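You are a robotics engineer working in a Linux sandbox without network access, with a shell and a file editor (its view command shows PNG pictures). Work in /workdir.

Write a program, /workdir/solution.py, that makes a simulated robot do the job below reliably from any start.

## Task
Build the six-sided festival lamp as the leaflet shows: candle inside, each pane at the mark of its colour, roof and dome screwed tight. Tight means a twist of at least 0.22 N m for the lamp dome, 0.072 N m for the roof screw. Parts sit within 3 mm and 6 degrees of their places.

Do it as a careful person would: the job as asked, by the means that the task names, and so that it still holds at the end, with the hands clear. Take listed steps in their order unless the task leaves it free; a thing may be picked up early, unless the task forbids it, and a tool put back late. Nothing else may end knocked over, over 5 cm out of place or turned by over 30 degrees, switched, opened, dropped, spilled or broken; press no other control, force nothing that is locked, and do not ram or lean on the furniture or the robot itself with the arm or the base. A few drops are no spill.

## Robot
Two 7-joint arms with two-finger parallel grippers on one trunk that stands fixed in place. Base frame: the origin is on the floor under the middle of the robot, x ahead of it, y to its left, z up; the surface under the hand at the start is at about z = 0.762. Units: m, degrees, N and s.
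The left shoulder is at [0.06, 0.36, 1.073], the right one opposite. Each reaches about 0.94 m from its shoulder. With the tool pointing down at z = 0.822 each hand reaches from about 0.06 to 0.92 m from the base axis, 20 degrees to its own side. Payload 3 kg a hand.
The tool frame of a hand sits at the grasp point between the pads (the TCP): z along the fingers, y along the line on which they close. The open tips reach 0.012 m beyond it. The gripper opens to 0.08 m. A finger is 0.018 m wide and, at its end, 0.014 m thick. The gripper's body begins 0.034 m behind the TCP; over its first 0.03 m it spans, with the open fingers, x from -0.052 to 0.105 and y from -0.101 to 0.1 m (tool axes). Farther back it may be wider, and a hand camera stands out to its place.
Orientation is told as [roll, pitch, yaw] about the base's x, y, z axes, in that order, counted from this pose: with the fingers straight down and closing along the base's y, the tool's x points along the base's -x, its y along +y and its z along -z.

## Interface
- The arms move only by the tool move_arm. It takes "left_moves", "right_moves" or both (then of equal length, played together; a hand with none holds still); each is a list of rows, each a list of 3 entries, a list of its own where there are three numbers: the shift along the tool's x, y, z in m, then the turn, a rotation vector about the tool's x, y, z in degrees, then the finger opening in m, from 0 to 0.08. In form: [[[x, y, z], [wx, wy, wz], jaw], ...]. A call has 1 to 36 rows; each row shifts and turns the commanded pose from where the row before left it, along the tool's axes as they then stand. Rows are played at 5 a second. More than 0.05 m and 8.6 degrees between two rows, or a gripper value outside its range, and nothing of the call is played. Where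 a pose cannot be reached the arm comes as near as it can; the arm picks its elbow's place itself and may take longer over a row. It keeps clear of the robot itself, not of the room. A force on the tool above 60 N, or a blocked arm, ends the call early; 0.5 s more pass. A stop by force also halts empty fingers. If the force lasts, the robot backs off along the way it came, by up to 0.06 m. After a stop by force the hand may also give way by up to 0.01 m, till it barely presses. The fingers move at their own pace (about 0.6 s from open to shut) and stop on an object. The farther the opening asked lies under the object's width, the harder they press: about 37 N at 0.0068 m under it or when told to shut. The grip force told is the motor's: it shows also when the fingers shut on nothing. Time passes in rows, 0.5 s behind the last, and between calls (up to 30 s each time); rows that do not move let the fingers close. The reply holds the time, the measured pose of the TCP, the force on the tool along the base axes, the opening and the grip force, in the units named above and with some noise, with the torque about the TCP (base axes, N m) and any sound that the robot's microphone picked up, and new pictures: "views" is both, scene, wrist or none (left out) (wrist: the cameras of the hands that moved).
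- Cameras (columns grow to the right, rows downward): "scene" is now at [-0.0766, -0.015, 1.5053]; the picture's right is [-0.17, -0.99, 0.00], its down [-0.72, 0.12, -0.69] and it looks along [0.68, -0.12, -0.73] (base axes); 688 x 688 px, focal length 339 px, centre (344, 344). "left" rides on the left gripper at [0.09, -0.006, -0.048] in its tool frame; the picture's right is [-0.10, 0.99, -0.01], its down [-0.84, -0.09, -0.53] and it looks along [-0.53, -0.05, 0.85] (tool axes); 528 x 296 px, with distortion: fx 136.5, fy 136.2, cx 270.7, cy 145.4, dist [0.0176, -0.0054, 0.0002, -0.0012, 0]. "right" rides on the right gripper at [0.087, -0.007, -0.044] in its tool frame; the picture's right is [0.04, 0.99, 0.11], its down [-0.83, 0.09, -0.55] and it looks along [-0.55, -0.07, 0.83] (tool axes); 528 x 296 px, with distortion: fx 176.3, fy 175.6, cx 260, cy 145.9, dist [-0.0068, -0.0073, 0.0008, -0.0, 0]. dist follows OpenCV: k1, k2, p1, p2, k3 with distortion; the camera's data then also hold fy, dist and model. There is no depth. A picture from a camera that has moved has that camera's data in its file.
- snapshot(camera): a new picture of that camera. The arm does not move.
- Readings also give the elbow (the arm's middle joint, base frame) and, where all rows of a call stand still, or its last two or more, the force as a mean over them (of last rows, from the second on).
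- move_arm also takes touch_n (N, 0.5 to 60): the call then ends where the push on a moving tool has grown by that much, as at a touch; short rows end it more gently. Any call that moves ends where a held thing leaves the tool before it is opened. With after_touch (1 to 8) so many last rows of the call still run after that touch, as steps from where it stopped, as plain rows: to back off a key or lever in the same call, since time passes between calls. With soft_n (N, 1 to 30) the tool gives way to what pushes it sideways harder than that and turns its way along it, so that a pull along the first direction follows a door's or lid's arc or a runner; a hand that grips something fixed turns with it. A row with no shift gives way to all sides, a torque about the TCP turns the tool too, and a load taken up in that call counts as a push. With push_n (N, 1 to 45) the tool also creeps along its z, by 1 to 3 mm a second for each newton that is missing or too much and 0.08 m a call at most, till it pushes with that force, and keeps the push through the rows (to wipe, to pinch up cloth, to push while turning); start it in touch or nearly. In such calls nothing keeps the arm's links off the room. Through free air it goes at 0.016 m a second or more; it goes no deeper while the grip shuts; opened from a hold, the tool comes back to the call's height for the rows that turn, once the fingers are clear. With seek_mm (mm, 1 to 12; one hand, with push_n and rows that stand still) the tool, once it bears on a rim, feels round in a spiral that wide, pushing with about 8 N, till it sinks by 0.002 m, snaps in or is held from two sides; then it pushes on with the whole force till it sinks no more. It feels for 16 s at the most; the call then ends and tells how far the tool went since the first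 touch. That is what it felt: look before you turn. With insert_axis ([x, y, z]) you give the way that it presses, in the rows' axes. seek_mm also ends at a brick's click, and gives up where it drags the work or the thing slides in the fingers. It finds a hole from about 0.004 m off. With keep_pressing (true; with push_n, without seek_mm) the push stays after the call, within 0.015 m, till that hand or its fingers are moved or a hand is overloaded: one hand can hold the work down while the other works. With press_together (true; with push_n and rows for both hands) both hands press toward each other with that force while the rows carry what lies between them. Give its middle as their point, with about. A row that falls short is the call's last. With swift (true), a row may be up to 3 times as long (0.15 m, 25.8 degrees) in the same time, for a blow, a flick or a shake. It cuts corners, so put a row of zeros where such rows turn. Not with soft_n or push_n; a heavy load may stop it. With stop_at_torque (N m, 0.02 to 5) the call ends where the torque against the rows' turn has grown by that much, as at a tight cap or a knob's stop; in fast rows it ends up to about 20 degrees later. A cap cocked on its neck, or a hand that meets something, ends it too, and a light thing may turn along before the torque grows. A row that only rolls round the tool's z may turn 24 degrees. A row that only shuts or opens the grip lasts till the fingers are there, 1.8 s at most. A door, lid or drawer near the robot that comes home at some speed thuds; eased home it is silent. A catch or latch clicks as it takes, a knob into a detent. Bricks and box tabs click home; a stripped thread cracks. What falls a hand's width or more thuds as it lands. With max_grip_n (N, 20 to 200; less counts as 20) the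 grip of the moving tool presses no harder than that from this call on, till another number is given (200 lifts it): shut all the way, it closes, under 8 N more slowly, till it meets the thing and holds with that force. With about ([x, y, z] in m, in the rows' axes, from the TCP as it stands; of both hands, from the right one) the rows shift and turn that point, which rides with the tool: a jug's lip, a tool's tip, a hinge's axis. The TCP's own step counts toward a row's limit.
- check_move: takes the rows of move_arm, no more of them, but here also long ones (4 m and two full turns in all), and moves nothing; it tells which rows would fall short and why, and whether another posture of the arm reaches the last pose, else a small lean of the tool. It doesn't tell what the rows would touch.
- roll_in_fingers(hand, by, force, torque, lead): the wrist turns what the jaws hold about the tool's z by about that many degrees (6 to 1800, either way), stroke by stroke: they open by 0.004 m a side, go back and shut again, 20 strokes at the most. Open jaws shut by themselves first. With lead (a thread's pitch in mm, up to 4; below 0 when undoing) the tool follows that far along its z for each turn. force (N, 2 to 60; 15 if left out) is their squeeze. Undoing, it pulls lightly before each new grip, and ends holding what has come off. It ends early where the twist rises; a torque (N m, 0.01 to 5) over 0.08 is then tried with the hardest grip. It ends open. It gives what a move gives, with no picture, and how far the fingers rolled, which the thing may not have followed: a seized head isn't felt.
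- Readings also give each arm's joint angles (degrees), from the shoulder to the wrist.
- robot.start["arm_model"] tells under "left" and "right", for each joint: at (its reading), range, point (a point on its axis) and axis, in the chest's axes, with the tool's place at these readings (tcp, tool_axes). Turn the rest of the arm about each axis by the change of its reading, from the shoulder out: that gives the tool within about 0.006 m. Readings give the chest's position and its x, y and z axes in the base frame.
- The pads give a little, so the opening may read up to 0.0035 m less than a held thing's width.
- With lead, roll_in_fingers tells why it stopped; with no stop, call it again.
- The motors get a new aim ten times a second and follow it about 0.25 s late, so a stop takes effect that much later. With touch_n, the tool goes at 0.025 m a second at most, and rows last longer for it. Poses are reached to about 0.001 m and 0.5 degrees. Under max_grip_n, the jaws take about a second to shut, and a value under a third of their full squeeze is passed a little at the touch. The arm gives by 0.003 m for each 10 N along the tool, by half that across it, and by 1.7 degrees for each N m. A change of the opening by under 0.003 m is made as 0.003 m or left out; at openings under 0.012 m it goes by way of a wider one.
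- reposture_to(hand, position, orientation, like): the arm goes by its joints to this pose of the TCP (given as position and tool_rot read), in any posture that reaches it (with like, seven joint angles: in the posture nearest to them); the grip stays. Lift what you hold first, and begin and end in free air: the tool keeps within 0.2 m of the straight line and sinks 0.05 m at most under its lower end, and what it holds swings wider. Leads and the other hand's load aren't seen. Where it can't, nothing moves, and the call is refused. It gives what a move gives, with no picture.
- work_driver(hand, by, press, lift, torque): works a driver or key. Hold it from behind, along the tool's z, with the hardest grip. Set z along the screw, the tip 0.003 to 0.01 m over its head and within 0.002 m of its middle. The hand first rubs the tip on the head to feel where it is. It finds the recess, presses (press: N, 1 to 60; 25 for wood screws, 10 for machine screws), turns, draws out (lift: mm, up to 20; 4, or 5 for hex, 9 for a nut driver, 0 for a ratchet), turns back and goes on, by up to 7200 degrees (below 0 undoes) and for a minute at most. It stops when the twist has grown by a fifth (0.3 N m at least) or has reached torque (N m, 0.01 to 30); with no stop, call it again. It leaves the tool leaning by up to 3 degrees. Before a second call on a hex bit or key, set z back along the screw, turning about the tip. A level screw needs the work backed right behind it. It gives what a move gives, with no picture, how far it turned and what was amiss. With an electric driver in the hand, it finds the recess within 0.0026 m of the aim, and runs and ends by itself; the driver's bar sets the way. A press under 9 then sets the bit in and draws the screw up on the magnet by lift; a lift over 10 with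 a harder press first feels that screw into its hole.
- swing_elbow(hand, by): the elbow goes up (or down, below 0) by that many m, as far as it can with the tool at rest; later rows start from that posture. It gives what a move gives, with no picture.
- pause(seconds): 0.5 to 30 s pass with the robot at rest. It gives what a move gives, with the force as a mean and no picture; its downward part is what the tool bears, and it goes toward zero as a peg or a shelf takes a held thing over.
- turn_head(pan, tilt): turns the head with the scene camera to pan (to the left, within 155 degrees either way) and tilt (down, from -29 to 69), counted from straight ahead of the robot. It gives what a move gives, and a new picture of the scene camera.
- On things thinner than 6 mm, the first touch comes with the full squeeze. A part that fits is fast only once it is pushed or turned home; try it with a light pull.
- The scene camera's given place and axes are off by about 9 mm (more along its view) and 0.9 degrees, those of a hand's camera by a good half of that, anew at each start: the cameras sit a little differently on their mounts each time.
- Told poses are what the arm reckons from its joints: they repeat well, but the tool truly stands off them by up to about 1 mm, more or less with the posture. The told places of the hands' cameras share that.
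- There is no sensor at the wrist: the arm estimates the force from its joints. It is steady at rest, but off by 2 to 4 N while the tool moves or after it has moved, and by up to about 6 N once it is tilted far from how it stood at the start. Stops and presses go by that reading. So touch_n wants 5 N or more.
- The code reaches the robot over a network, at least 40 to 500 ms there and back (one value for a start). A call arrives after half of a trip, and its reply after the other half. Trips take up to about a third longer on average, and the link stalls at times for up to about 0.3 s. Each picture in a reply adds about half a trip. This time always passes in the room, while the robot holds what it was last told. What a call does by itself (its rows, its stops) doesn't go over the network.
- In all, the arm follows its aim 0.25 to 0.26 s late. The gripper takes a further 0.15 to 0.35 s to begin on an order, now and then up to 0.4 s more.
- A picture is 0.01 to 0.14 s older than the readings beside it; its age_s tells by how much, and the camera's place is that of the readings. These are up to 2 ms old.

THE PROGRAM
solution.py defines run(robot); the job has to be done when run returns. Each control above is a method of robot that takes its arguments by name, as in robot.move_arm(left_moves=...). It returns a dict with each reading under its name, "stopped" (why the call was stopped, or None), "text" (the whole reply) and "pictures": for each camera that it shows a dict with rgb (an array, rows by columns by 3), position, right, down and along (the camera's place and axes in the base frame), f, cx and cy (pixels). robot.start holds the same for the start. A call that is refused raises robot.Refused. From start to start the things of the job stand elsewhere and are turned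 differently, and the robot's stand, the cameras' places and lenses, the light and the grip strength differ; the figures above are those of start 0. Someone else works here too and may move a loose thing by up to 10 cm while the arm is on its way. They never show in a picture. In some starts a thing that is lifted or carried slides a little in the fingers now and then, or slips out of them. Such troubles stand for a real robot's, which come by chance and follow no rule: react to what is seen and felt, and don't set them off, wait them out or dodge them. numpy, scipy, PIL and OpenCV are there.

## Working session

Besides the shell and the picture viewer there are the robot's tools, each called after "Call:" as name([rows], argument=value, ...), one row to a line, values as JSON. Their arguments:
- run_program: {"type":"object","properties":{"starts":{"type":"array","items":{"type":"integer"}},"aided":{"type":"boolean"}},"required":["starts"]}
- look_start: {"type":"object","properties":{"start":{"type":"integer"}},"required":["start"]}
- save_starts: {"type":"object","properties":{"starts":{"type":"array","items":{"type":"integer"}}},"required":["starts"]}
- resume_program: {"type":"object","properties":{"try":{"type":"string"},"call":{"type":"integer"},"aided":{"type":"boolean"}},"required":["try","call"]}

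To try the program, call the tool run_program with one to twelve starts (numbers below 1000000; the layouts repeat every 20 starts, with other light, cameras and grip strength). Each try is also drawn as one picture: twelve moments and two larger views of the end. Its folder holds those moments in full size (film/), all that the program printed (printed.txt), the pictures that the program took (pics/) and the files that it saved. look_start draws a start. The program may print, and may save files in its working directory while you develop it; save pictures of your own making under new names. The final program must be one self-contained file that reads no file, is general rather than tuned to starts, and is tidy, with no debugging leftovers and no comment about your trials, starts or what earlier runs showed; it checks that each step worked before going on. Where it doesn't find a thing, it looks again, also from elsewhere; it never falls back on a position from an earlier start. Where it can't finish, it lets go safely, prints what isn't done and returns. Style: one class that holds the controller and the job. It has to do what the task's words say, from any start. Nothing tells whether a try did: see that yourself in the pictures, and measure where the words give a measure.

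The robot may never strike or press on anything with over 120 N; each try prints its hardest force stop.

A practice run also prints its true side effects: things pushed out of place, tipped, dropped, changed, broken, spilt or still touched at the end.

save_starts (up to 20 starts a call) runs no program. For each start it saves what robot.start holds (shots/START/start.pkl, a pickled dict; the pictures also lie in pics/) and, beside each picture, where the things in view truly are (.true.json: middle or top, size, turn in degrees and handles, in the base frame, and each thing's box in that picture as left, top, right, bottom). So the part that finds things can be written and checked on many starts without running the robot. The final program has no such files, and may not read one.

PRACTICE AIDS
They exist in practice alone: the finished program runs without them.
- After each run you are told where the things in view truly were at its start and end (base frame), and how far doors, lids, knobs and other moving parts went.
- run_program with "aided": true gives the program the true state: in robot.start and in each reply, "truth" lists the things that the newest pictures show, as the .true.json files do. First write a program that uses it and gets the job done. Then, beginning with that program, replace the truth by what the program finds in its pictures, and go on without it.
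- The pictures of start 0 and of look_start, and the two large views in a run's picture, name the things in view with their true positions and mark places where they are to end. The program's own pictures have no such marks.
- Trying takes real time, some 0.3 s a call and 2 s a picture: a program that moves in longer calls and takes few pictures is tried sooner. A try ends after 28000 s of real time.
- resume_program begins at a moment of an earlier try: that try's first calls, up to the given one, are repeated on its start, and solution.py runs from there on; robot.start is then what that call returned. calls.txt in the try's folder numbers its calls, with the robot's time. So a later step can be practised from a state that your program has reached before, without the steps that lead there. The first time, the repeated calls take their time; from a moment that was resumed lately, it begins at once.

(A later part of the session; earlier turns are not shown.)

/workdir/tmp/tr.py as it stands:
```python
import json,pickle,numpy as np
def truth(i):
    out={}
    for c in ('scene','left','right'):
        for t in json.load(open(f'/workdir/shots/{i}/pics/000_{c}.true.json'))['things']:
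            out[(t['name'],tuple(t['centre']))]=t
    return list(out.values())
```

```bash
cd /workdir && python3 - <<'E'
import sys; sys.path.insert(0,'tmp')
from tr import *
sizes={}
for i in range(20):
    T=truth(i)
    fr=[t for t in T if t['name']=='lamp frame'][0]
    a=np.radians(fr['yaw']+90); R=np.array([[np.cos(a),np.sin(a)],[-np.sin(a),np.cos(a)]])
    s=''
    for t in T:
        sizes.setdefault(t['name'],set()).add(tuple(t.get('size',[t.get('now')])))
        rel=R@(np.array(t['centre'][:2])-fr['centre'][:2])
        if 'pane' in t['name']:
            s+=f" {t['name'][0]}({rel[0]*1000:.0f},{rel[1]*1000:.0f},{(t['yaw']+90)%180-90:.0f}{'T' if t['tilt'] else ''})"
        if t['name'] in('electric cross screwdriver','roof screw'): s+=f" {t['name'][0].upper()}({rel[0]*1000:.0f},{rel[1]*1000:.0f})"
    d=pickle.load(open(f'shots/{i}/start.pkl','rb'))
    print(i,s, [(round(p['f']),p['rgb'].shape[1]) for p in d['pictures'].values()])
print(sizes)
E
```

```text
0  b(51,192,-79) r(-109,171,12) y(72,290,11) b(-19,170,-5) r(-18,290,-27) y(-108,291,34) R(-145,-129) R(-145,-159) E(63,-335) [(339, 688), (176, 528), (136, 528)]
1  b(68,291,-2) y(-137,176,78) r(-14,175,-3) b(69,171,-34) y(-98,288,-18) r(-22,291,89) E(67,-335) [(268, 688), (113, 528), (138, 528)]
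2  r(-39,175,-5) b(46,296,-10) y(-92,161,84) r(63,169,8) b(-110,290,27) y(-39,292,-85) E(63,-335) [(316, 688), (144, 528), (144, 528)]
3  y(-41,169,19) r(53,299,79) b(-2,278,75) y(-104,290,6) r(84,169,5) b(-110,171,-29) R(-145,-129) R(-145,-159) E(63,-335) [(346, 688), (152, 528), (144, 528)]
4  b(68,290,-36) r(-134,287,86) y(-42,186,-78) b(-111,169,24) r(-27,290,-10) y(69,170,-31) E(65,-335) [(317, 688), (172, 528), (174, 528)]
5  y(52,301,-28) r(-94,292,3) b(-127,185,-72) y(-36,278,39) r(-45,171,-1) b(55,183,-84) R(-144,-129) R(-144,-159) E(64,-335) [(258, 688), (147, 528), (129, 528)]
6  b(52,279,74) r(-18,283,-8) y(-109,163,-10) b(-29,165,-12) r(50,160,-10) y(-97,286,12) E(60,-300) [(318, 688), (198, 528), (131, 528)]
7  y(-18,290,19) r(-108,170,-23) b(85,290,84) y(-11,175,4) r(-119,270,-88) b(52,184,87) R(-175,-127) E(64,-337) [(351, 688), (143, 528), (117, 528)]
8  r(-35,295,-28) b(-109,171,-30) y(62,176,-28) r(-132,294,81) b(-39,166,20) y(55,273,82) R(-164,-120) E(64,-335) [(325, 688), (128, 528), (116, 528)]
9  y(58,287,-7) b(-112,289,25) r(-38,190,-87) y(69,170,30) b(-21,289,-17) r(-111,169,-29) R(-145,-131) R(-144,-161) E(64,-336) [(346, 688), (162, 528), (134, 528)]
10  y(-14,294,11) b(71,170,-3) r(55,293,-12) y(-7,168,-11) b(-109,171,-10) r(-99,290,14) R(-146,-129) R(-146,-159) E(62,-336) [(331, 688), (166, 528), (135, 528)]
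11  b(83,152,82) r(-109,170,-8) y(-46,172,-56) b(-41,290,-21) r(66,292,-14) y(-138,287,-6) R(-164,-133) E(65,-335) [(316, 688), (220, 528), (169, 528)]
12  r(-35,281,84) b(73,282,86) y(-109,163,1) r(51,158,2) b(-18,162,86) y(-94,276,-21) E(64,-301) [(284, 688), (163, 528), (211, 528)]
13  y(-5,297,24) b(-109,170,32) r(-98,296,19) y(-19,170,-12) b(71,169,34) r(89,280,-11) E(61,-336) [(297, 688), (160, 528), (152, 528)]
14  r(70,171,-10) b(70,290,17) y(-6,169,-1) r(-110,170,15) b(-20,289,-13) y(-100,293,-12) R(-145,-130) R(-144,-160) E(65,-336) [(316, 688), (216, 528), (123, 528)]
15  b(71,290,17) r(-38,170,-86) y(-110,170,33) b(-93,288,-7) r(43,177,-29) y(-19,291,-13) R(-146,-159) E(62,-336) [(261, 688), (151, 528), (176, 528)]
16  y(-9,176,18) b(64,173,2) r(-22,290,13) y(-112,289,-32) b(82,292,14) r(-111,169,18) E(65,-335) [(301, 688), (145, 528), (128, 528)]
17  y(-114,160,-90) r(-53,276,-75) b(-112,282,9) y(41,288,12) r(69,166,-90T) b(-25,167,-90) R(-149,-142) R(-152,-168) E(42,-320) [(287, 688), (118, 528), (143, 528)]
18  y(74,280,34) r(-123,140,-72) b(-32,274,88) y(54,166,-80) r(-18,160,8) b(-91,281,82) R(-166,-124) E(61,-310) [(336, 688), (132, 528), (162, 528)]
19  r(-108,290,36) b(71,170,-19) y(-109,171,-3) r(55,302,-36) b(-43,172,2) y(-1,278,-88) R(-146,-129) R(-146,-159) E(63,-336) [(259, 688), (125, 528), (122, 528)]
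{'blue mosaic pane': {(0.051, 0.004, 0.104)}, 'red mosaic pane': {(0.051, 0.004, 0.104)}, 'yellow mosaic pane': {(0.051, 0.004, 0.104)}, 'battery candle': {(0.038, 0.038, 0.096)}, 'lamp roof': {(0.159, 0.138, 0.037)}, 'roof screw': {(0.009, 0.009, 0.013)}, 'lamp dome': {(0.088, 0.088, 0.07)}, 'electric cross screwdriver': {(0.042, 0.042, 0.134)}, 'way bar (green end pushed in: it drives in; red: o': {(0.005,)}, 'lamp frame': {(0.176, 0.152, 0.122)}, 'lamp board': {(0.8, 0.32, 0.028)}, 'electric cross screwdriver shaft': {(0.0,), (0.1,)}, 'tool block': {(0.105, 0.07, 0.07)}, 'festival lamp leaflet': {(0.431, 0.198, 0.281), (0.437, 0.2, 0.259), (0.437, 0.2, 0.283), (0.423, 0.194, 0.28), (0.433, 0.199, 0.286), (0.437, 0.2, 0.287), (0.423, 0.194, 0.281)}}
```

Call:
look_start(start=2)

```text
t: 0.0
left_position: [0.5752, 0.105, 1.0632]
left_tool_rot: [0.0, 0.0, 0.0]
left_contact_force: [0.0, 0.0, 0.0]
left_ft_torque: [0.0, 0.0, 0.0]
left_grip_width: 0.0801
left_finger_force: 0.1
left_joint angles: [21.0, 5.0, 5.5, 113.4, -0.6, 61.6, 26.7]
left_elbow: [0.1599, 0.313, 1.381]
right_position: [0.5142, -0.3364, 1.1525]
right_tool_rot: [0.0, 0.0, 0.0]
right_contact_force: [0.0, 0.0, 0.0]
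right_ft_torque: [0.0, 0.0, 0.0]
right_grip_width: 0.0801
right_finger_force: 0.1
right_joint angles: [1.3, -18.8, 1.5, 126.7, 0.5, 72.2, 2.5]
right_elbow: [0.0361, -0.3581, 1.3988]
chest position: [0.0001, -0.0, 1.073]
chest axes: [[1.0, -0.0001, 0.0], [0.0001, 1.0, 0.0], [0.0, 0.0, 1.0]]
head pan, tilt: [-10.3, 55.5]
pictures: runs/002_start2/pics/000_scene.png, runs/002_start2/pics/000_right.png, runs/002_start2/pics/000_left.png
```

View /workdir/runs/002_start2/pics/000_scene.png

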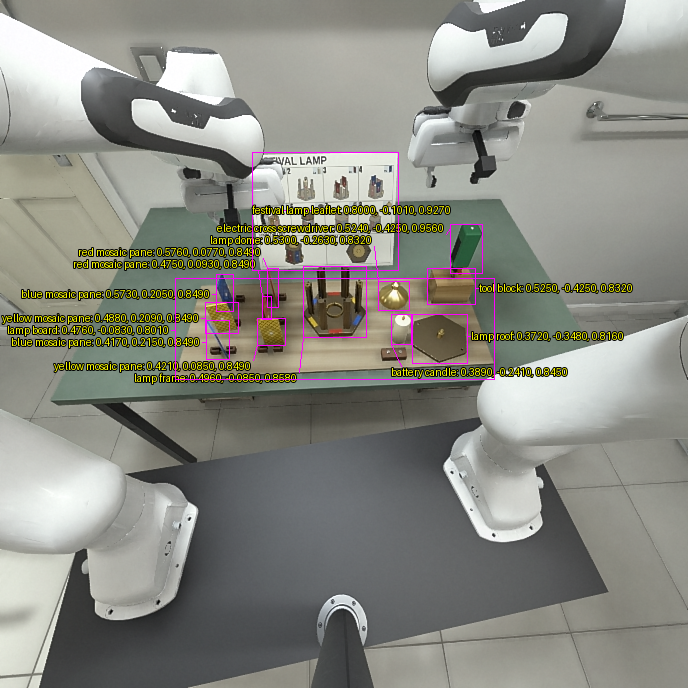

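```bash
cd /workdir && python3 - <<'E'
import sys; sys.path.insert(0,'tmp')
from tr import *
np.set_printoptions(precision=3,suppress=True,linewidth=200)
R0=np.diag([-1,1,-1.])
for i in range(20):
    T=truth(i)
    fr=[t for t in T if t['name']=='lamp frame'][0]
    a=np.radians(fr['yaw']+90); R=np.array([[np.cos(a),np.sin(a)],[-np.sin(a),np.cos(a)]])
    for t in T:
        if t['name'] in('tool block','festival lamp leaflet'):
            print(i,t['name'],R@(np.array(t['centre'][:2])-fr['centre'][:2]),t['yaw']-fr['yaw'],np.array(t['foot_top_z'])-fr['foot_top_z'][0])
for i in range(0,20,2):
    d=pickle.load(open(f'shots/{i}/start.pkl','rb'))
    for h in('left','right'):
        p=d['pictures'][h]
        print(i,h,R0@(p['position']-d[h+'_position']),R0@p['along'],R0@p['right'],p['f'],p['dist'][:2],p['model'])
E
```

```text
1 tool block [ 0.068 -0.334] 0.0 [0.   0.07]
2 tool block [ 0.064 -0.335] 0.0 [0.   0.07]
2 festival lamp leaflet [0.304 0.016] 0.0 [-0.01   0.271]
3 tool block [ 0.065 -0.334] 0.0 [0.   0.07]
4 tool block [ 0.067 -0.335] 0.0 [0.   0.07]
4 festival lamp leaflet [0.302 0.075] 7.0 [-0.01   0.273]
5 tool block [ 0.065 -0.335] 0.0 [0.   0.07]
6 tool block [ 0.062 -0.303] -1.0 [0.   0.07]
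7 tool block [ 0.063 -0.335] 0.0 [0.   0.07]
7 festival lamp leaflet [0.293 0.071] 5.0 [-0.01   0.275]
8 tool block [ 0.062 -0.336] 0.0 [0.   0.07]
9 tool block [ 0.065 -0.336] 0.0 [0.   0.07]
10 tool block [ 0.063 -0.335] 0.0 [0.   0.07]
11 tool block [ 0.064 -0.335] 0.0 [0.   0.07]
12 tool block [ 0.061 -0.303] 0.0 [0.   0.07]
12 festival lamp leaflet [ 0.297 -0.081] 3.0 [-0.01   0.271]
13 tool block [ 0.062 -0.335] 0.0 [0.   0.07]
13 festival lamp leaflet [ 0.302 -0.025] -3.0 [-0.01   0.277]
14 tool block [ 0.066 -0.335] 0.0 [0.   0.07]
15 tool block [ 0.063 -0.335] 0.0 [0.   0.07]
15 festival lamp leaflet [0.277 0.094] 1.0 [-0.01   0.249]
16 tool block [ 0.066 -0.335] 0.0 [0.   0.07]
16 festival lamp leaflet [ 0.279 -0.058] -2.0 [-0.01   0.271]
17 tool block [ 0.045 -0.32 ] -5.0 [0.   0.07]
18 tool block [ 0.059 -0.312] -1.0 [0.   0.07]
19 tool block [ 0.064 -0.335] 0.0 [0.   0.07]
0 left [ 0.09  -0.007 -0.048] [-0.527 -0.045  0.849] [-0.105  0.994 -0.012] 136.5 [ 0.018 -0.005] radial
0 right [ 0.088 -0.007 -0.043] [-0.554 -0.068  0.829] [0.037 0.994 0.106] 176.3 [-0.007 -0.007] radial
2 left [ 0.093 -0.002 -0.045] [-0.507 -0.068  0.859] [0.008 0.997 0.083] 144.2 [-0.038  0.015] radial
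2 right [ 0.094 -0.002 -0.048] [-0.608  0.05   0.793] [-0.046  0.994 -0.098] 144.3 [0.022 0.01 ] radial
4 left [ 0.087 -0.007 -0.047] [-0.578  0.019  0.816] [ 0.012  1.    -0.015] 174.0 [-0.021 -0.004] radial
4 right [ 0.092 -0.005 -0.047] [-0.584 -0.016  0.812] [-0.089  0.995 -0.044] 172.0 [ 0.032 -0.013] radial
6 left [ 0.082 -0.007 -0.043] [-0.613 -0.044  0.789] [-0.068  0.998  0.004] 131.4 [-0.039  0.011] radial
6 right [ 0.091  0.003 -0.044] [-0.533  0.038  0.846] [0.102 0.995 0.019] 198.1 [ 0.034 -0.024] radial
8 left [ 0.09  -0.007 -0.043] [-0.586 -0.019  0.81 ] [0.027 0.999 0.043] 116.1 [ 0.006 -0.001] radial
8 right [ 0.09   0.006 -0.043] [-0.626 -0.044  0.778] [-0.084  0.996 -0.011] 128.0 [-0.013  0.006] radial
10 left [ 0.089 -0.003 -0.048] [-0.58   0.028  0.814] [-0.012  0.999 -0.043] 134.7 [-0.024  0.001] radial
10 right [ 0.09  -0.005 -0.045] [-0.618 -0.009  0.786] [0.002 1.    0.013] 165.9 [-0.023 -0.003] radial
12 left [ 0.082  0.001 -0.044] [-0.561  0.067  0.825] [ 0.116  0.993 -0.001] 211.3 [ 0.006 -0.017] radial
12 right [ 0.091 -0.002 -0.047] [-0.514 -0.001  0.858] [-0.049  0.998 -0.028] 163.1 [ 0.034 -0.011] radial
14 left [ 0.088 -0.006 -0.047] [-0.51  -0.025  0.86 ] [-0.01   1.     0.023] 122.8 [0.002 0.001] radial
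14 right [ 0.087  0.006 -0.042] [-0.581 -0.049  0.812] [-0.054  0.998  0.021] 215.6 [-0.007 -0.018] radial
16 left [ 0.088 -0.001 -0.047] [-0.624 -0.064  0.779] [-0.003  0.997  0.079] 128.1 [0.008 0.003] radial
16 right [ 0.092  0.004 -0.043] [-0.51  -0.062  0.858] [-0.043  0.998  0.046] 144.8 [ 0.033 -0.008] radial
18 left [ 0.088 -0.004 -0.046] [-0.578  0.032  0.815] [-0.064  0.994 -0.085] 162.5 [ 0.037 -0.013] radial
18 right [ 0.092  0.004 -0.045] [-0.509 -0.057  0.859] [0.05  0.994 0.095] 132.3 [-0.002  0.003] radial
```

```bash
mkdir -p /workdir/dev && cd /workdir && cat > dev/base.py <<'E'
import numpy as np, pickle, time, cv2
from scipy.spatial.transform import Rotation as Rot
np.set_printoptions(precision=4,suppress=True,linewidth=200)
R0=np.diag([-1.,1.,-1.])
def rz(a): return Rot.from_euler('z',a,degrees=True).as_matrix()
def ry(a): return Rot.from_euler('y',a,degrees=True).as_matrix()
def rx(a): return Rot.from_euler('x',a,degrees=True).as_matrix()
def down(yaw=0,pitch=0,roll=0): return rz(yaw)@ry(pitch)@rx(roll)@R0
class B:
    def __init__(s,robot):
        s.r=robot; s.last=robot.start; s.jaw={h:min(0.08,max(0,robot.start[h+'_grip_width'])) for h in('left','right')}
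        for h in s.jaw:
            if robot.start[h+'_finger_force']>5: s.jaw[h]=0.0
        s.shots=[]; s.T={}; s.mount={}
        s.note(robot.start,'start')
    def note(s,rep,tag=''):
        s.last=rep
        for c,p in (rep.get('pictures') or {}).items():
            d=dict(p); d['cam']=c; d['tag']=tag; d['t']=rep.get('t'); d['truth']=rep.get('truth')
            if c!='scene':
                d['P'],d['R']=s.pose(c); d['jaw']=rep[c+'_grip_width']; d['q']=rep[c+'_joint angles']
                s.mount[c]=(d['R'].T@(p['position']-d['P']), d['R'].T@np.array([p['right'],p['down'],p['along']]).T)
            s.shots.append(d)
        if rep.get('truth'): s.truth=rep['truth']
        return rep
    def find(s,name): return [t for t in s.truth if t['name'].startswith(name)]
    def pose(s,h):
        return np.array(s.last[h+'_position']), Rot.from_euler('xyz',s.last[h+'_tool_rot'],degrees=True).as_matrix()@R0
    def rows(s,h,way,step=0.045,turn=8.0):
        p,R=s.pose(h); rows=[]
        for q,Q in way:
            q=np.array(q,float); Q=R if Q is None else Q
            w=Rot.from_matrix(R.T@Q).as_rotvec(degrees=True)
            n=int(max(1,np.ceil(np.linalg.norm(q-p)/step),np.ceil(np.linalg.norm(w)/turn)))
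            for i in range(n):
                rows.append([(R.T@(q-p)/n).tolist(),(w/n).tolist(),s.jaw[h]])
                R=R@Rot.from_rotvec(w/n,degrees=True).as_matrix()
            p=q
        return rows
    def play(s,h,rows,tag='',**k):
        v=k.pop('views',None)
        for i in range(0,len(rows),36):
            kk=dict(k)
            if v and i+36>=len(rows): kk['views']=v
            rep=s.note(s.r.move_arm(**{h+'_moves':rows[i:i+36]},**kk),tag)
            if rep['stopped']: print('   stopped:',rep['stopped']); break
        return rep
    def still(s,h,n=1): return [[[0,0,0],[0,0,0],s.jaw[h]]]*n
    def go(s,h,p,R=None,step=0.045,turn=8.0,hold=0,**k):
        return s.play(h,s.rows(h,[(p,R)],step,turn)+s.still(h,hold),**k)
    def rel(s,h,d,**k):
        return s.go(h,s.pose(h)[0]+d,None,**k)
    def grip(s,h,w,n=1,**k):
        s.jaw[h]=w
        return s.play(h,s.still(h,n),**k)
    def say(s,h,tag=''):
        l=s.last
        snd=[x for x in l['text'].split('\n') if not x.startswith(('t:','left_','right_','chest','head','pictures'))]
        print(f"{tag} t={l['t']} p={l[h+'_position']} r={l[h+'_tool_rot']} F={l[h+'_contact_force']} M={l[h+'_ft_torque']} w={l[h+'_grip_width']} g={l[h+'_finger_force']}",snd or '')
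    def look(s,h,target,dist,yaw=0,pitch=0,roll=0,tag='',via=None):
        R=down(yaw,pitch,roll); t,M=s.mount[h]
        p=np.array(target)-dist*(R@M[:,2])-R@t
        way=[(p,R)]
        if via:
            p0,_=s.pose(h); way=[([*p0[:2],max(via,p0[2])],None),([*p[:2],max(via,p[2])],R)]+way
        s.play(h,s.rows(h,way)+s.still(h,1),tag=tag,views='wrist'); s.say(h,tag+f' want {p}')
    def save(s,name='shots.pkl'):
        pickle.dump(s.shots,open(name,'wb'))
E
cat > dev/e1.py <<'E'
def run(robot):
    import os; print(os.getcwd(),os.listdir('.'),[a for a in dir(robot) if not a.startswith('_')])
    b=B(robot); T=list(b.truth)
    g=lambda n:np.array([t for t in T if t['name']==n][0]['centre'])
    fr=g('lamp frame'); z0=fr[2]-0.061
    try:
        h='right'
        b.look(h,[fr[0]+0.29,fr[1]+0.07,z0+0.18],0.22,0,-30,tag='leaf')
        b.look(h,[fr[0]+0.29,fr[1]+0.17,z0+0.18],0.15,0,-30,tag='leaf')
        b.look(h,[fr[0]+0.29,fr[1]-0.03,z0+0.18],0.15,0,-30,tag='leaf')
        b.look(h,[fr[0],fr[1],z0+0.12],0.16,0,0,tag='frame')
        b.look(h,[fr[0],fr[1],z0+0.12],0.13,0,30,tag='frame')
        b.look(h,[fr[0]-0.04,fr[1],z0+0.12],0.10,0,30,tag='frame')
        b.look(h,[fr[0],fr[1],z0+0.12],0.13,70,0,tag='frame',via=z0+0.2)
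        b.look(h,g('lamp roof'),0.17,0,20,tag='roof',via=z0+0.27)
        b.look(h,[fr[0]-0.15,fr[1]-0.14,z0+0.02],0.14,0,0,tag='screws',via=z0+0.22)
        b.look(h,g('lamp dome'),0.2,0,0,tag='dome',via=z0+0.28)
        b.look(h,g('electric cross screwdriver')-[0,0,0.03],0.2,0,-30,tag='driver',via=z0+0.28)
        print(b.last['text'])
        b.rel(h,[0,0,0.1])
        r=robot.snapshot(camera='scene'); print(r.keys(), r['text'])
        h='left'
        b.look(h,[fr[0]-0.02,fr[1]+0.23,z0+0.1],0.2,0,20,tag='panes')
        b.look(h,[fr[0]-0.02,fr[1]+0.23,z0+0.1],0.2,-70,0,tag='panes')
    finally: b.save()
E
cat dev/base.py dev/e1.py > solution.py
```

```text
(no output)
```

Call:
run_program(starts=[4], aided=true)

```text
start 4: the program ran to its end; ended at 34 s after 15 calls; force stops 0; side effects: none; picture: runs/003_start4/film.png
truly, at the start (base frame, m): blue mosaic pane middle [0.586, 0.159, 0.843], turned 144.0 degrees; red mosaic pane middle [0.384, 0.167, 0.843], turned -94.0 degrees; yellow mosaic pane middle [0.471, 0.061, 0.843], turned -78.0 degrees; blue mosaic pane middle [0.401, 0.048, 0.843], turned -156.0 degrees; red mosaic pane middle [0.491, 0.164, 0.843], turned -10.0 degrees; yellow mosaic pane middle [0.581, 0.039, 0.843], turned -31.0 degrees; battery candle middle [0.451, -0.268, 0.839], turned 19.0 degrees; lamp roof middle [0.39, -0.375, 0.81], turned 60.0 degrees; lamp dome middle [0.606, -0.35, 0.826], turned 10.0 degrees; electric cross screwdriver middle [0.55, -0.465, 0.95], turned -93.0 degrees; way bar (green end pushed in: it drives in; red: o middle [0.546, -0.465, 0.9], slid to 0.005 (shut -0.005, open 0.005); electric cross screwdriver shaft middle [0.551, -0.465, 0.846], turned to 0.0 degrees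 (shut 0.0, open 360.0); tool block middle [0.552, -0.465, 0.826], turned -93.0 degrees; lamp frame middle [0.503, -0.127, 0.852], turned -93.0 degrees; lamp board middle [0.483, -0.126, 0.795], turned -93.0 degrees; festival lamp leaflet middle [0.809, -0.068, 0.923], turned -86.0 degrees
truly, at the end (base frame, m): blue mosaic pane middle [0.586, 0.159, 0.843], turned 144.0 degrees; red mosaic pane middle [0.384, 0.167, 0.843], turned -94.0 degrees; yellow mosaic pane middle [0.471, 0.061, 0.843], turned -78.0 degrees; blue mosaic pane middle [0.401, 0.048, 0.843], turned -156.0 degrees; red mosaic pane middle [0.491, 0.164, 0.843], turned -10.0 degrees; yellow mosaic pane middle [0.581, 0.039, 0.843], turned -31.0 degrees; battery candle middle [0.451, -0.268, 0.839], turned 19.0 degrees; lamp roof middle [0.39, -0.375, 0.81], turned 60.0 degrees; lamp dome middle [0.606, -0.35, 0.826], turned 10.0 degrees; electric cross screwdriver middle [0.55, -0.465, 0.95], turned -93.0 degrees; way bar (green end pushed in: it drives in; red: o middle [0.546, -0.465, 0.9], slid to 0.005 (shut -0.005, open 0.005); tool block middle [0.552, -0.465, 0.826], turned -93.0 degrees; lamp frame middle [0.503, -0.127, 0.852], turned -93.0 degrees; lamp board middle [0.483, -0.126, 0.795], turned -93.0 degrees; festival lamp leaflet middle [0.809, -0.068, 0.923], turned -86.0 degrees
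truly, parts that move: way bar (green end pushed in: it drives in; red: o slides from -5 (shut) to 5 (open) mm: 5 at the start, 5 to 5 on the way, 5 at the end; electric cross screwdriver shaft turns from 0 (shut) to 360 (open) degrees: 0 at the start, 0 to 0 on the way, 0 at the end
.1, 7.6] M=[0.42, 0.01, -0.47] w=0.0798 g=0.0 ["right joints allow a turn about the tool's z of: [100.0, -270.0]"]
frame want [ 0.5021 -0.1098  0.9694] t=15.0 p=[0.4988, -0.1092, 0.9655] r=[0.3, 0.6, 70.8] F=[-0.1, 0.1, -0.6] M=[-0.07, 0.03, -0.05] w=0.0801 g=0.0 ["right joints allow a turn about the tool's z of: [150.0, -160.0]"]
roof want [ 0.4136 -0.3681  0.8979] t=19.3 p=[0.4131, -0.3681, 0.8984] r=[-0.1, 20.2, -0.1] F=[0.7, 0.9, -0.2] M=[0.1, 0.12, -0.13] w=0.0801 g=0.1 ["right joints allow a turn about the tool's z of: [120.0, -200.0]"]
screws want [ 0.3628 -0.2602  0.8775] t=21.9 p=[0.3626, -0.2605, 0.8781] r=[0.3, 0.0, 0.1] F=[-0.2, 0.9, -1.1] M=[0.0, -0.09, -0.03] w=0.0801 g=0.1 ["right joints allow a turn about the tool's z of: [140.0, -270.0]"]
dome want [ 0.5811 -0.342   0.9413] t=25.6 p=[0.5815, -0.3419, 0.9422] r=[0.0, 0.0, 0.2] F=[-0.5, 1.3, -0.4] M=[-0.14, -0.1, -0.01] w=0.0801 g=0.0 ["right joints allow a turn about the tool's z of: [110.0, -210.0]"]
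driver want [ 0.4706 -0.4575  1.0071] t=28.3 p=[0.4691, -0.4563, 1.007] r=[-0.3, -30.0, -0.3] F=[-0.8, 1.0, -1.1] M=[-0.27, -0.07, 0.09] w=0.0801 g=0.1 ["right joints allow a turn about the tool's z of: [180.0, -240.0]"]
t: 28.3
left_position: [0.5894, 0.1463, 1.1409]
left_tool_rot: [0.0, 0.0, 0.1]
left_contact_force: [1.5, 0.6, 0.4]
left_ft_torque: [0.12, 0.03, 0.2]
left_grip_width: 0.0801
left_finger_force: 0.0
left_joint angles: [18.0, 1.8, 4.0, 106.0, -0.2, 72.3, 22.2]
left_elbow: [0.146, 0.326, 1.3861]
right_position: [0.4691, -0.4563, 1.007]
right_tool_rot: [-0.3, -30.0, -0.3]
right_contact_force: [-0.8, 1.0, -1.1]
right_ft_torque: [-0.27, -0.07, 0.09]
right_grip_width: 0.0801
right_finger_force: 0.1
right_joint angles: [-3.9, -25.7, -9.3, 166.6, 13.1, 9.6, -25.3]
right_elbow: [-0.0039, -0.3691, 1.3931]
right joints allow a turn about the tool's z of: [180.0, -240.0]
chest position: [0.0, -0.0001, 1.073]
chest axes: [[1.0, 0.0, 0.0001], [0.0, 1.0, 0.0], [-0.0001, 0.0, 1.0]]
head pan, tilt: [-14.9, 49.3]
dict_keys(['stopped', 'text', 'taken', 'truth', 'pictures']) taken
panes want [0.4957 0.1058 1.0099] t=31.4 p=[0.4954, 0.1056, 1.0104] r=[0.3, 19.9, 0.2] F=[-1.1, 2.0, 0.5] M=[-0.14, -0.15, 0.23] w=0.0801 g=0.0 ["left joints allow a turn about the tool's z of: [230.0, -90.0]"]
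panes want [0.4762 0.1313 1.007 ] t=34.3 p=[0.4764, 0.1323, 1.0066] r=[-0.2, -0.5, -70.2] F=[-1.1, 0.9, -1.7] M=[0.02, -0.14, 0.07] w=0.0801 g=0.0 ["left joints allow a turn about the tool's z of: [170.0, -160.0]"]
```

```bash
cd /workdir && ls -R runs/003_start4 | head -60 | tr '\n' ' '; head -8 runs/003_start4/printed.txt; cat runs/003_start4/calls.txt | head -5
cat > dev/mont.py <<'E'
import sys
from PIL import Image
# mont.py out scale cols files...
out,sc,cols,*fs=sys.argv[1:]; sc=float(sc); cols=int(cols)
ims=[]
for f in fs:
    if ':' in f:
        f,b=f.split(':'); im=Image.open(f).crop(tuple(map(int,b.split(','))))
    else: im=Image.open(f)
    ims.append(im.resize((int(im.width*sc),int(im.height*sc)),Image.LANCZOS))
w=max(i.width for i in ims);h=max(i.height for i in ims)
W=Image.new('RGB',(w*cols,h*((len(ims)+cols-1)//cols)))
for k,i in enumerate(ims): W.paste(i,(k%cols*w,k//cols*h))
W.save(out)
E
F=($(ls runs/003_start4/pics/*.png | grep -v 000_)); python3 dev/mont.py tmp/a.png 2.5 1 ${F[@]:0:2}
```

```text
runs/003_start4: calls.txt film film.png pics printed.txt shots.pkl solution.py  runs/003_start4/film: 00_0s.png 01_6s.png 02_6s.png 03_11s.png 04_11s.png 05_19s.png 06_19s.png 07_26s.png 08_26s.png 09_30s.png 10_30s.png 11_34s.png  runs/003_start4/pics: 000_left.json 000_left.png 000_right.json 000_right.png 000_scene.json 000_scene.png 001_right.json 001_right.png 002_right.json 002_right.png 003_right.json 003_right.png 005_right.json 005_right.png 006_right.json 006_right.png 007_right.json 007_right.png 009_right.json 009_right.png 010_right.json 010_right.png 012_right.json 012_right.png 013_right.json 013_right.png 015_right.json 015_right.png 017_scene.json 017_scene.png 018_left.json 018_left.png 019_left.json 019_left.png /workdir/runs/003_start4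 ['.link', 'solution.py', 'printed.txt', 'pics'] ['Refused', 'start']
leaf want [ 0.6957 -0.0489  1.0664] t=2.9 p=[0.6963, -0.0499, 1.0664] r=[0.0, -29.8, -0.1] F=[-0.1, -0.2, 0.1] M=[-0.23, 0.0, 0.23] w=0.0801 g=0.0 ["right joints allow a turn about the tool's z of: [80.0, -270.0]"]
leaf want [0.7593 0.0498 1.0374] t=4.0 p=[0.7271, 0.0009, 1.0515] r=[-0.1, -29.7, 0.0] F=[-0.3, 0.4, -1.5] M=[-0.22, -0.07, 0.13] w=0.0801 g=0.1 ['right hand out of reach, approached as far as the arm can: row 2 (row 2: the arm would meet the other arm; short by 0.02 m and 0.0 degrees)', "right joints allow a turn about the tool's z of: [90.0, -270.0]"]
leaf want [ 0.7593 -0.1502  1.0374] t=6.5 p=[0.7605, -0.1496, 1.0373] r=[-0.2, -30.3, 0.1] F=[-0.4, 0.4, -0.7] M=[-0.33, -0.13, 0.1] w=0.0801 g=0.0 ["right joints allow a turn about the tool's z of: [130.0, -260.0]"]
frame want [ 0.5014 -0.1201  0.9937] t=8.5 p=[0.5012, -0.1206, 0.9941] r=[0.2, -0.1, 0.1] F=[-0.4, 1.0, 0.2] M=[-0.15, -0.12, 0.01] w=0.0801 g=0.0 ["right joints allow a turn about the tool's z of: [90.0, -230.0]"]
frame want [ 0.5459 -0.1204  0.9533] t=10.2 p=[0.5457, -0.1207, 0.9532] r=[0.0, 30.2, -0.1] F=[2.0, 0.6, -0.2] M=[0.13, 0.04, -0.14] w=0.0801 g=0.0 ["right joints allow a turn about the tool's z of: [100.0, -270.0]"]
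frame want [ 0.509  -0.121   0.9238] t=11.5 p=[0.5122, -0.1209, 0.9273] r=[0.7, 29.2, -0.4] F=[7.6, 0.1, 7.6] M=[0.42, 0.01, -0.47] w=0.0798 g=0.0 ["right joints allow a turn about the tool's z of: [100.0, -270.0]"]
frame want [ 0.5021 -0.1098  0.9694] t=15.0 p=[0.4988, -0.1092, 0.9655] r=[0.3, 0.6, 70.8] F=[-0.1, 0.1, -0.6] M=[-0.07, 0.03, -0.05] w=0.0801 g=0.0 ["right joints allow a turn about the tool's z of: [150.0, -160.0]"]
1 2.9 s move_arm
2 4.0 s move_arm
3 6.5 s move_arm
4 8.5 s move_arm
5 10.2 s move_arm
```

View /workdir/tmp/a.png

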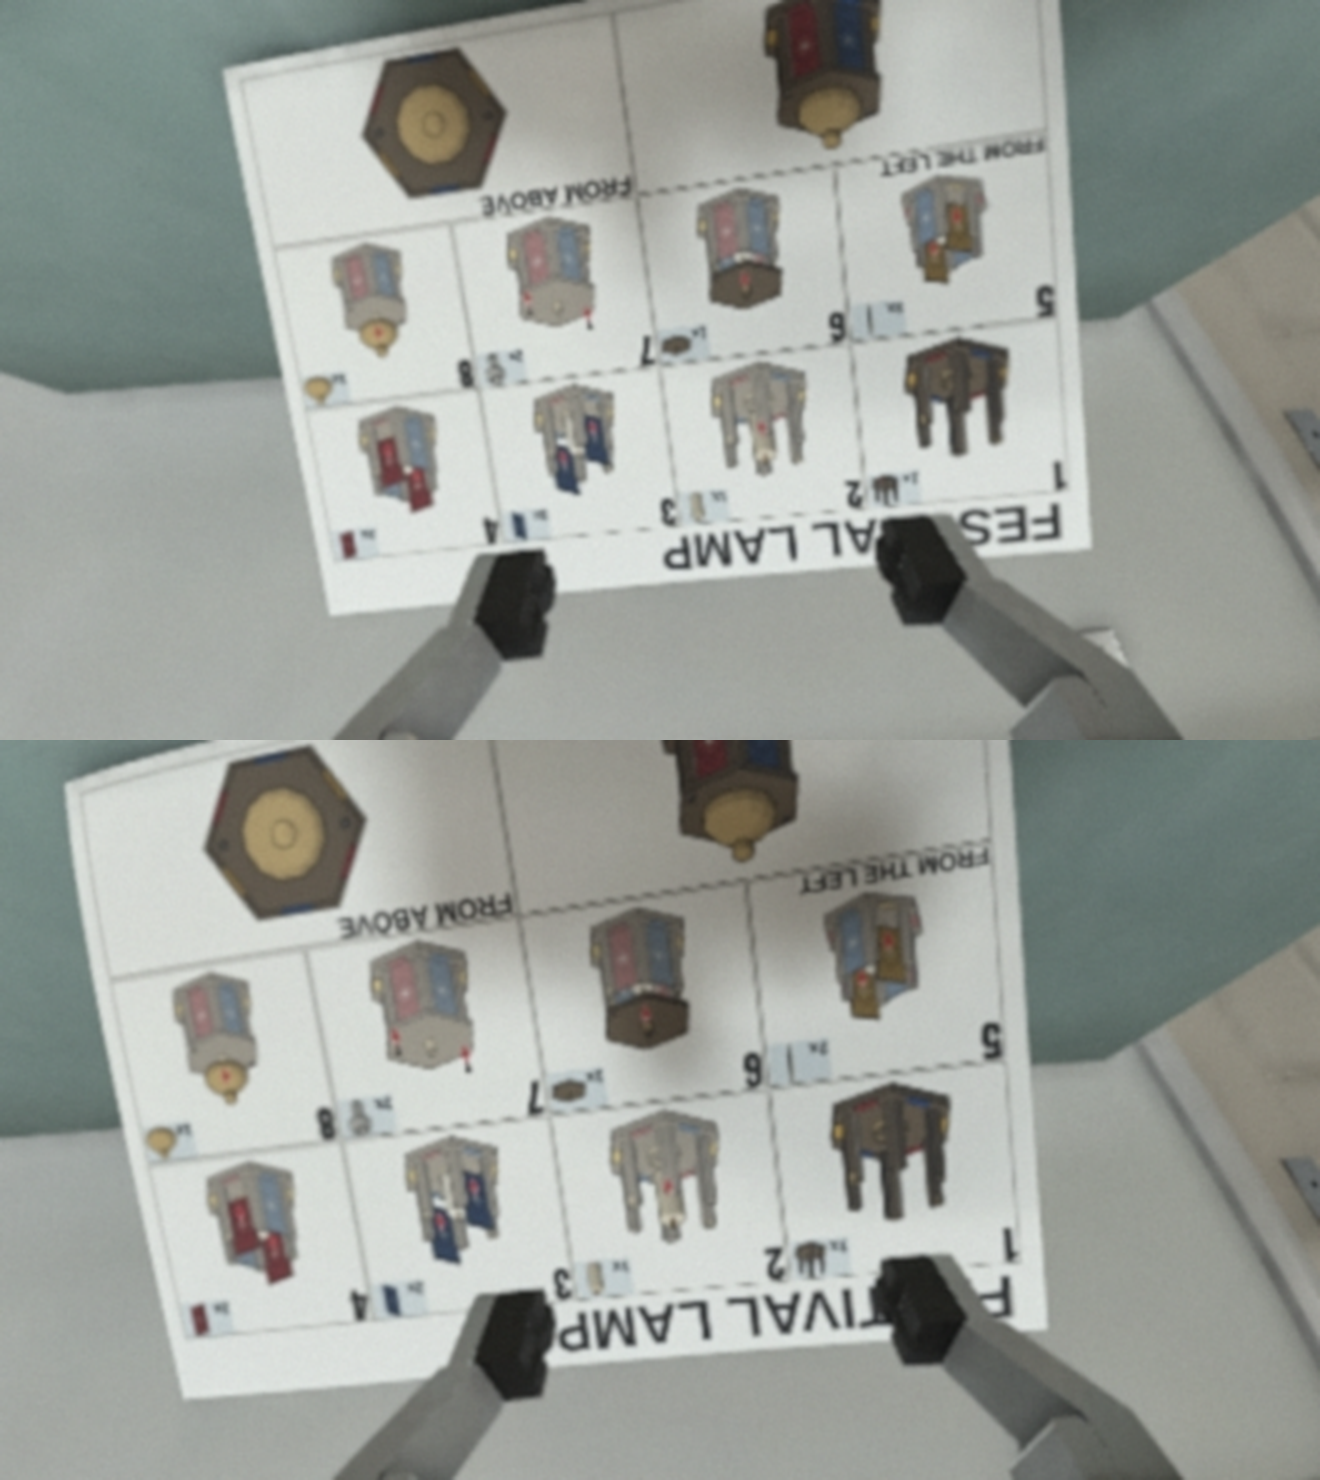

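```bash
cd /workdir && P=runs/003_start4/pics; python3 dev/mont.py tmp/a.png 2.6 2 $P/005_right.png:100,0,440,296 $P/006_right.png:100,0,440,296 $P/007_right.png:100,0,440,296 $P/009_right.png:100,0,440,296;  python3 dev/mont.py tmp/b.png 2.2 2 $P/010_right.png:70,0,470,296 $P/012_right.png:70,0,470,296 $P/013_right.png:70,0,470,296 $P/015_right.png:70,0,470,296 $P/018_left.png:70,0,470,296 $P/019_left.png:70,0,470,296
```

```text
(no output)
```

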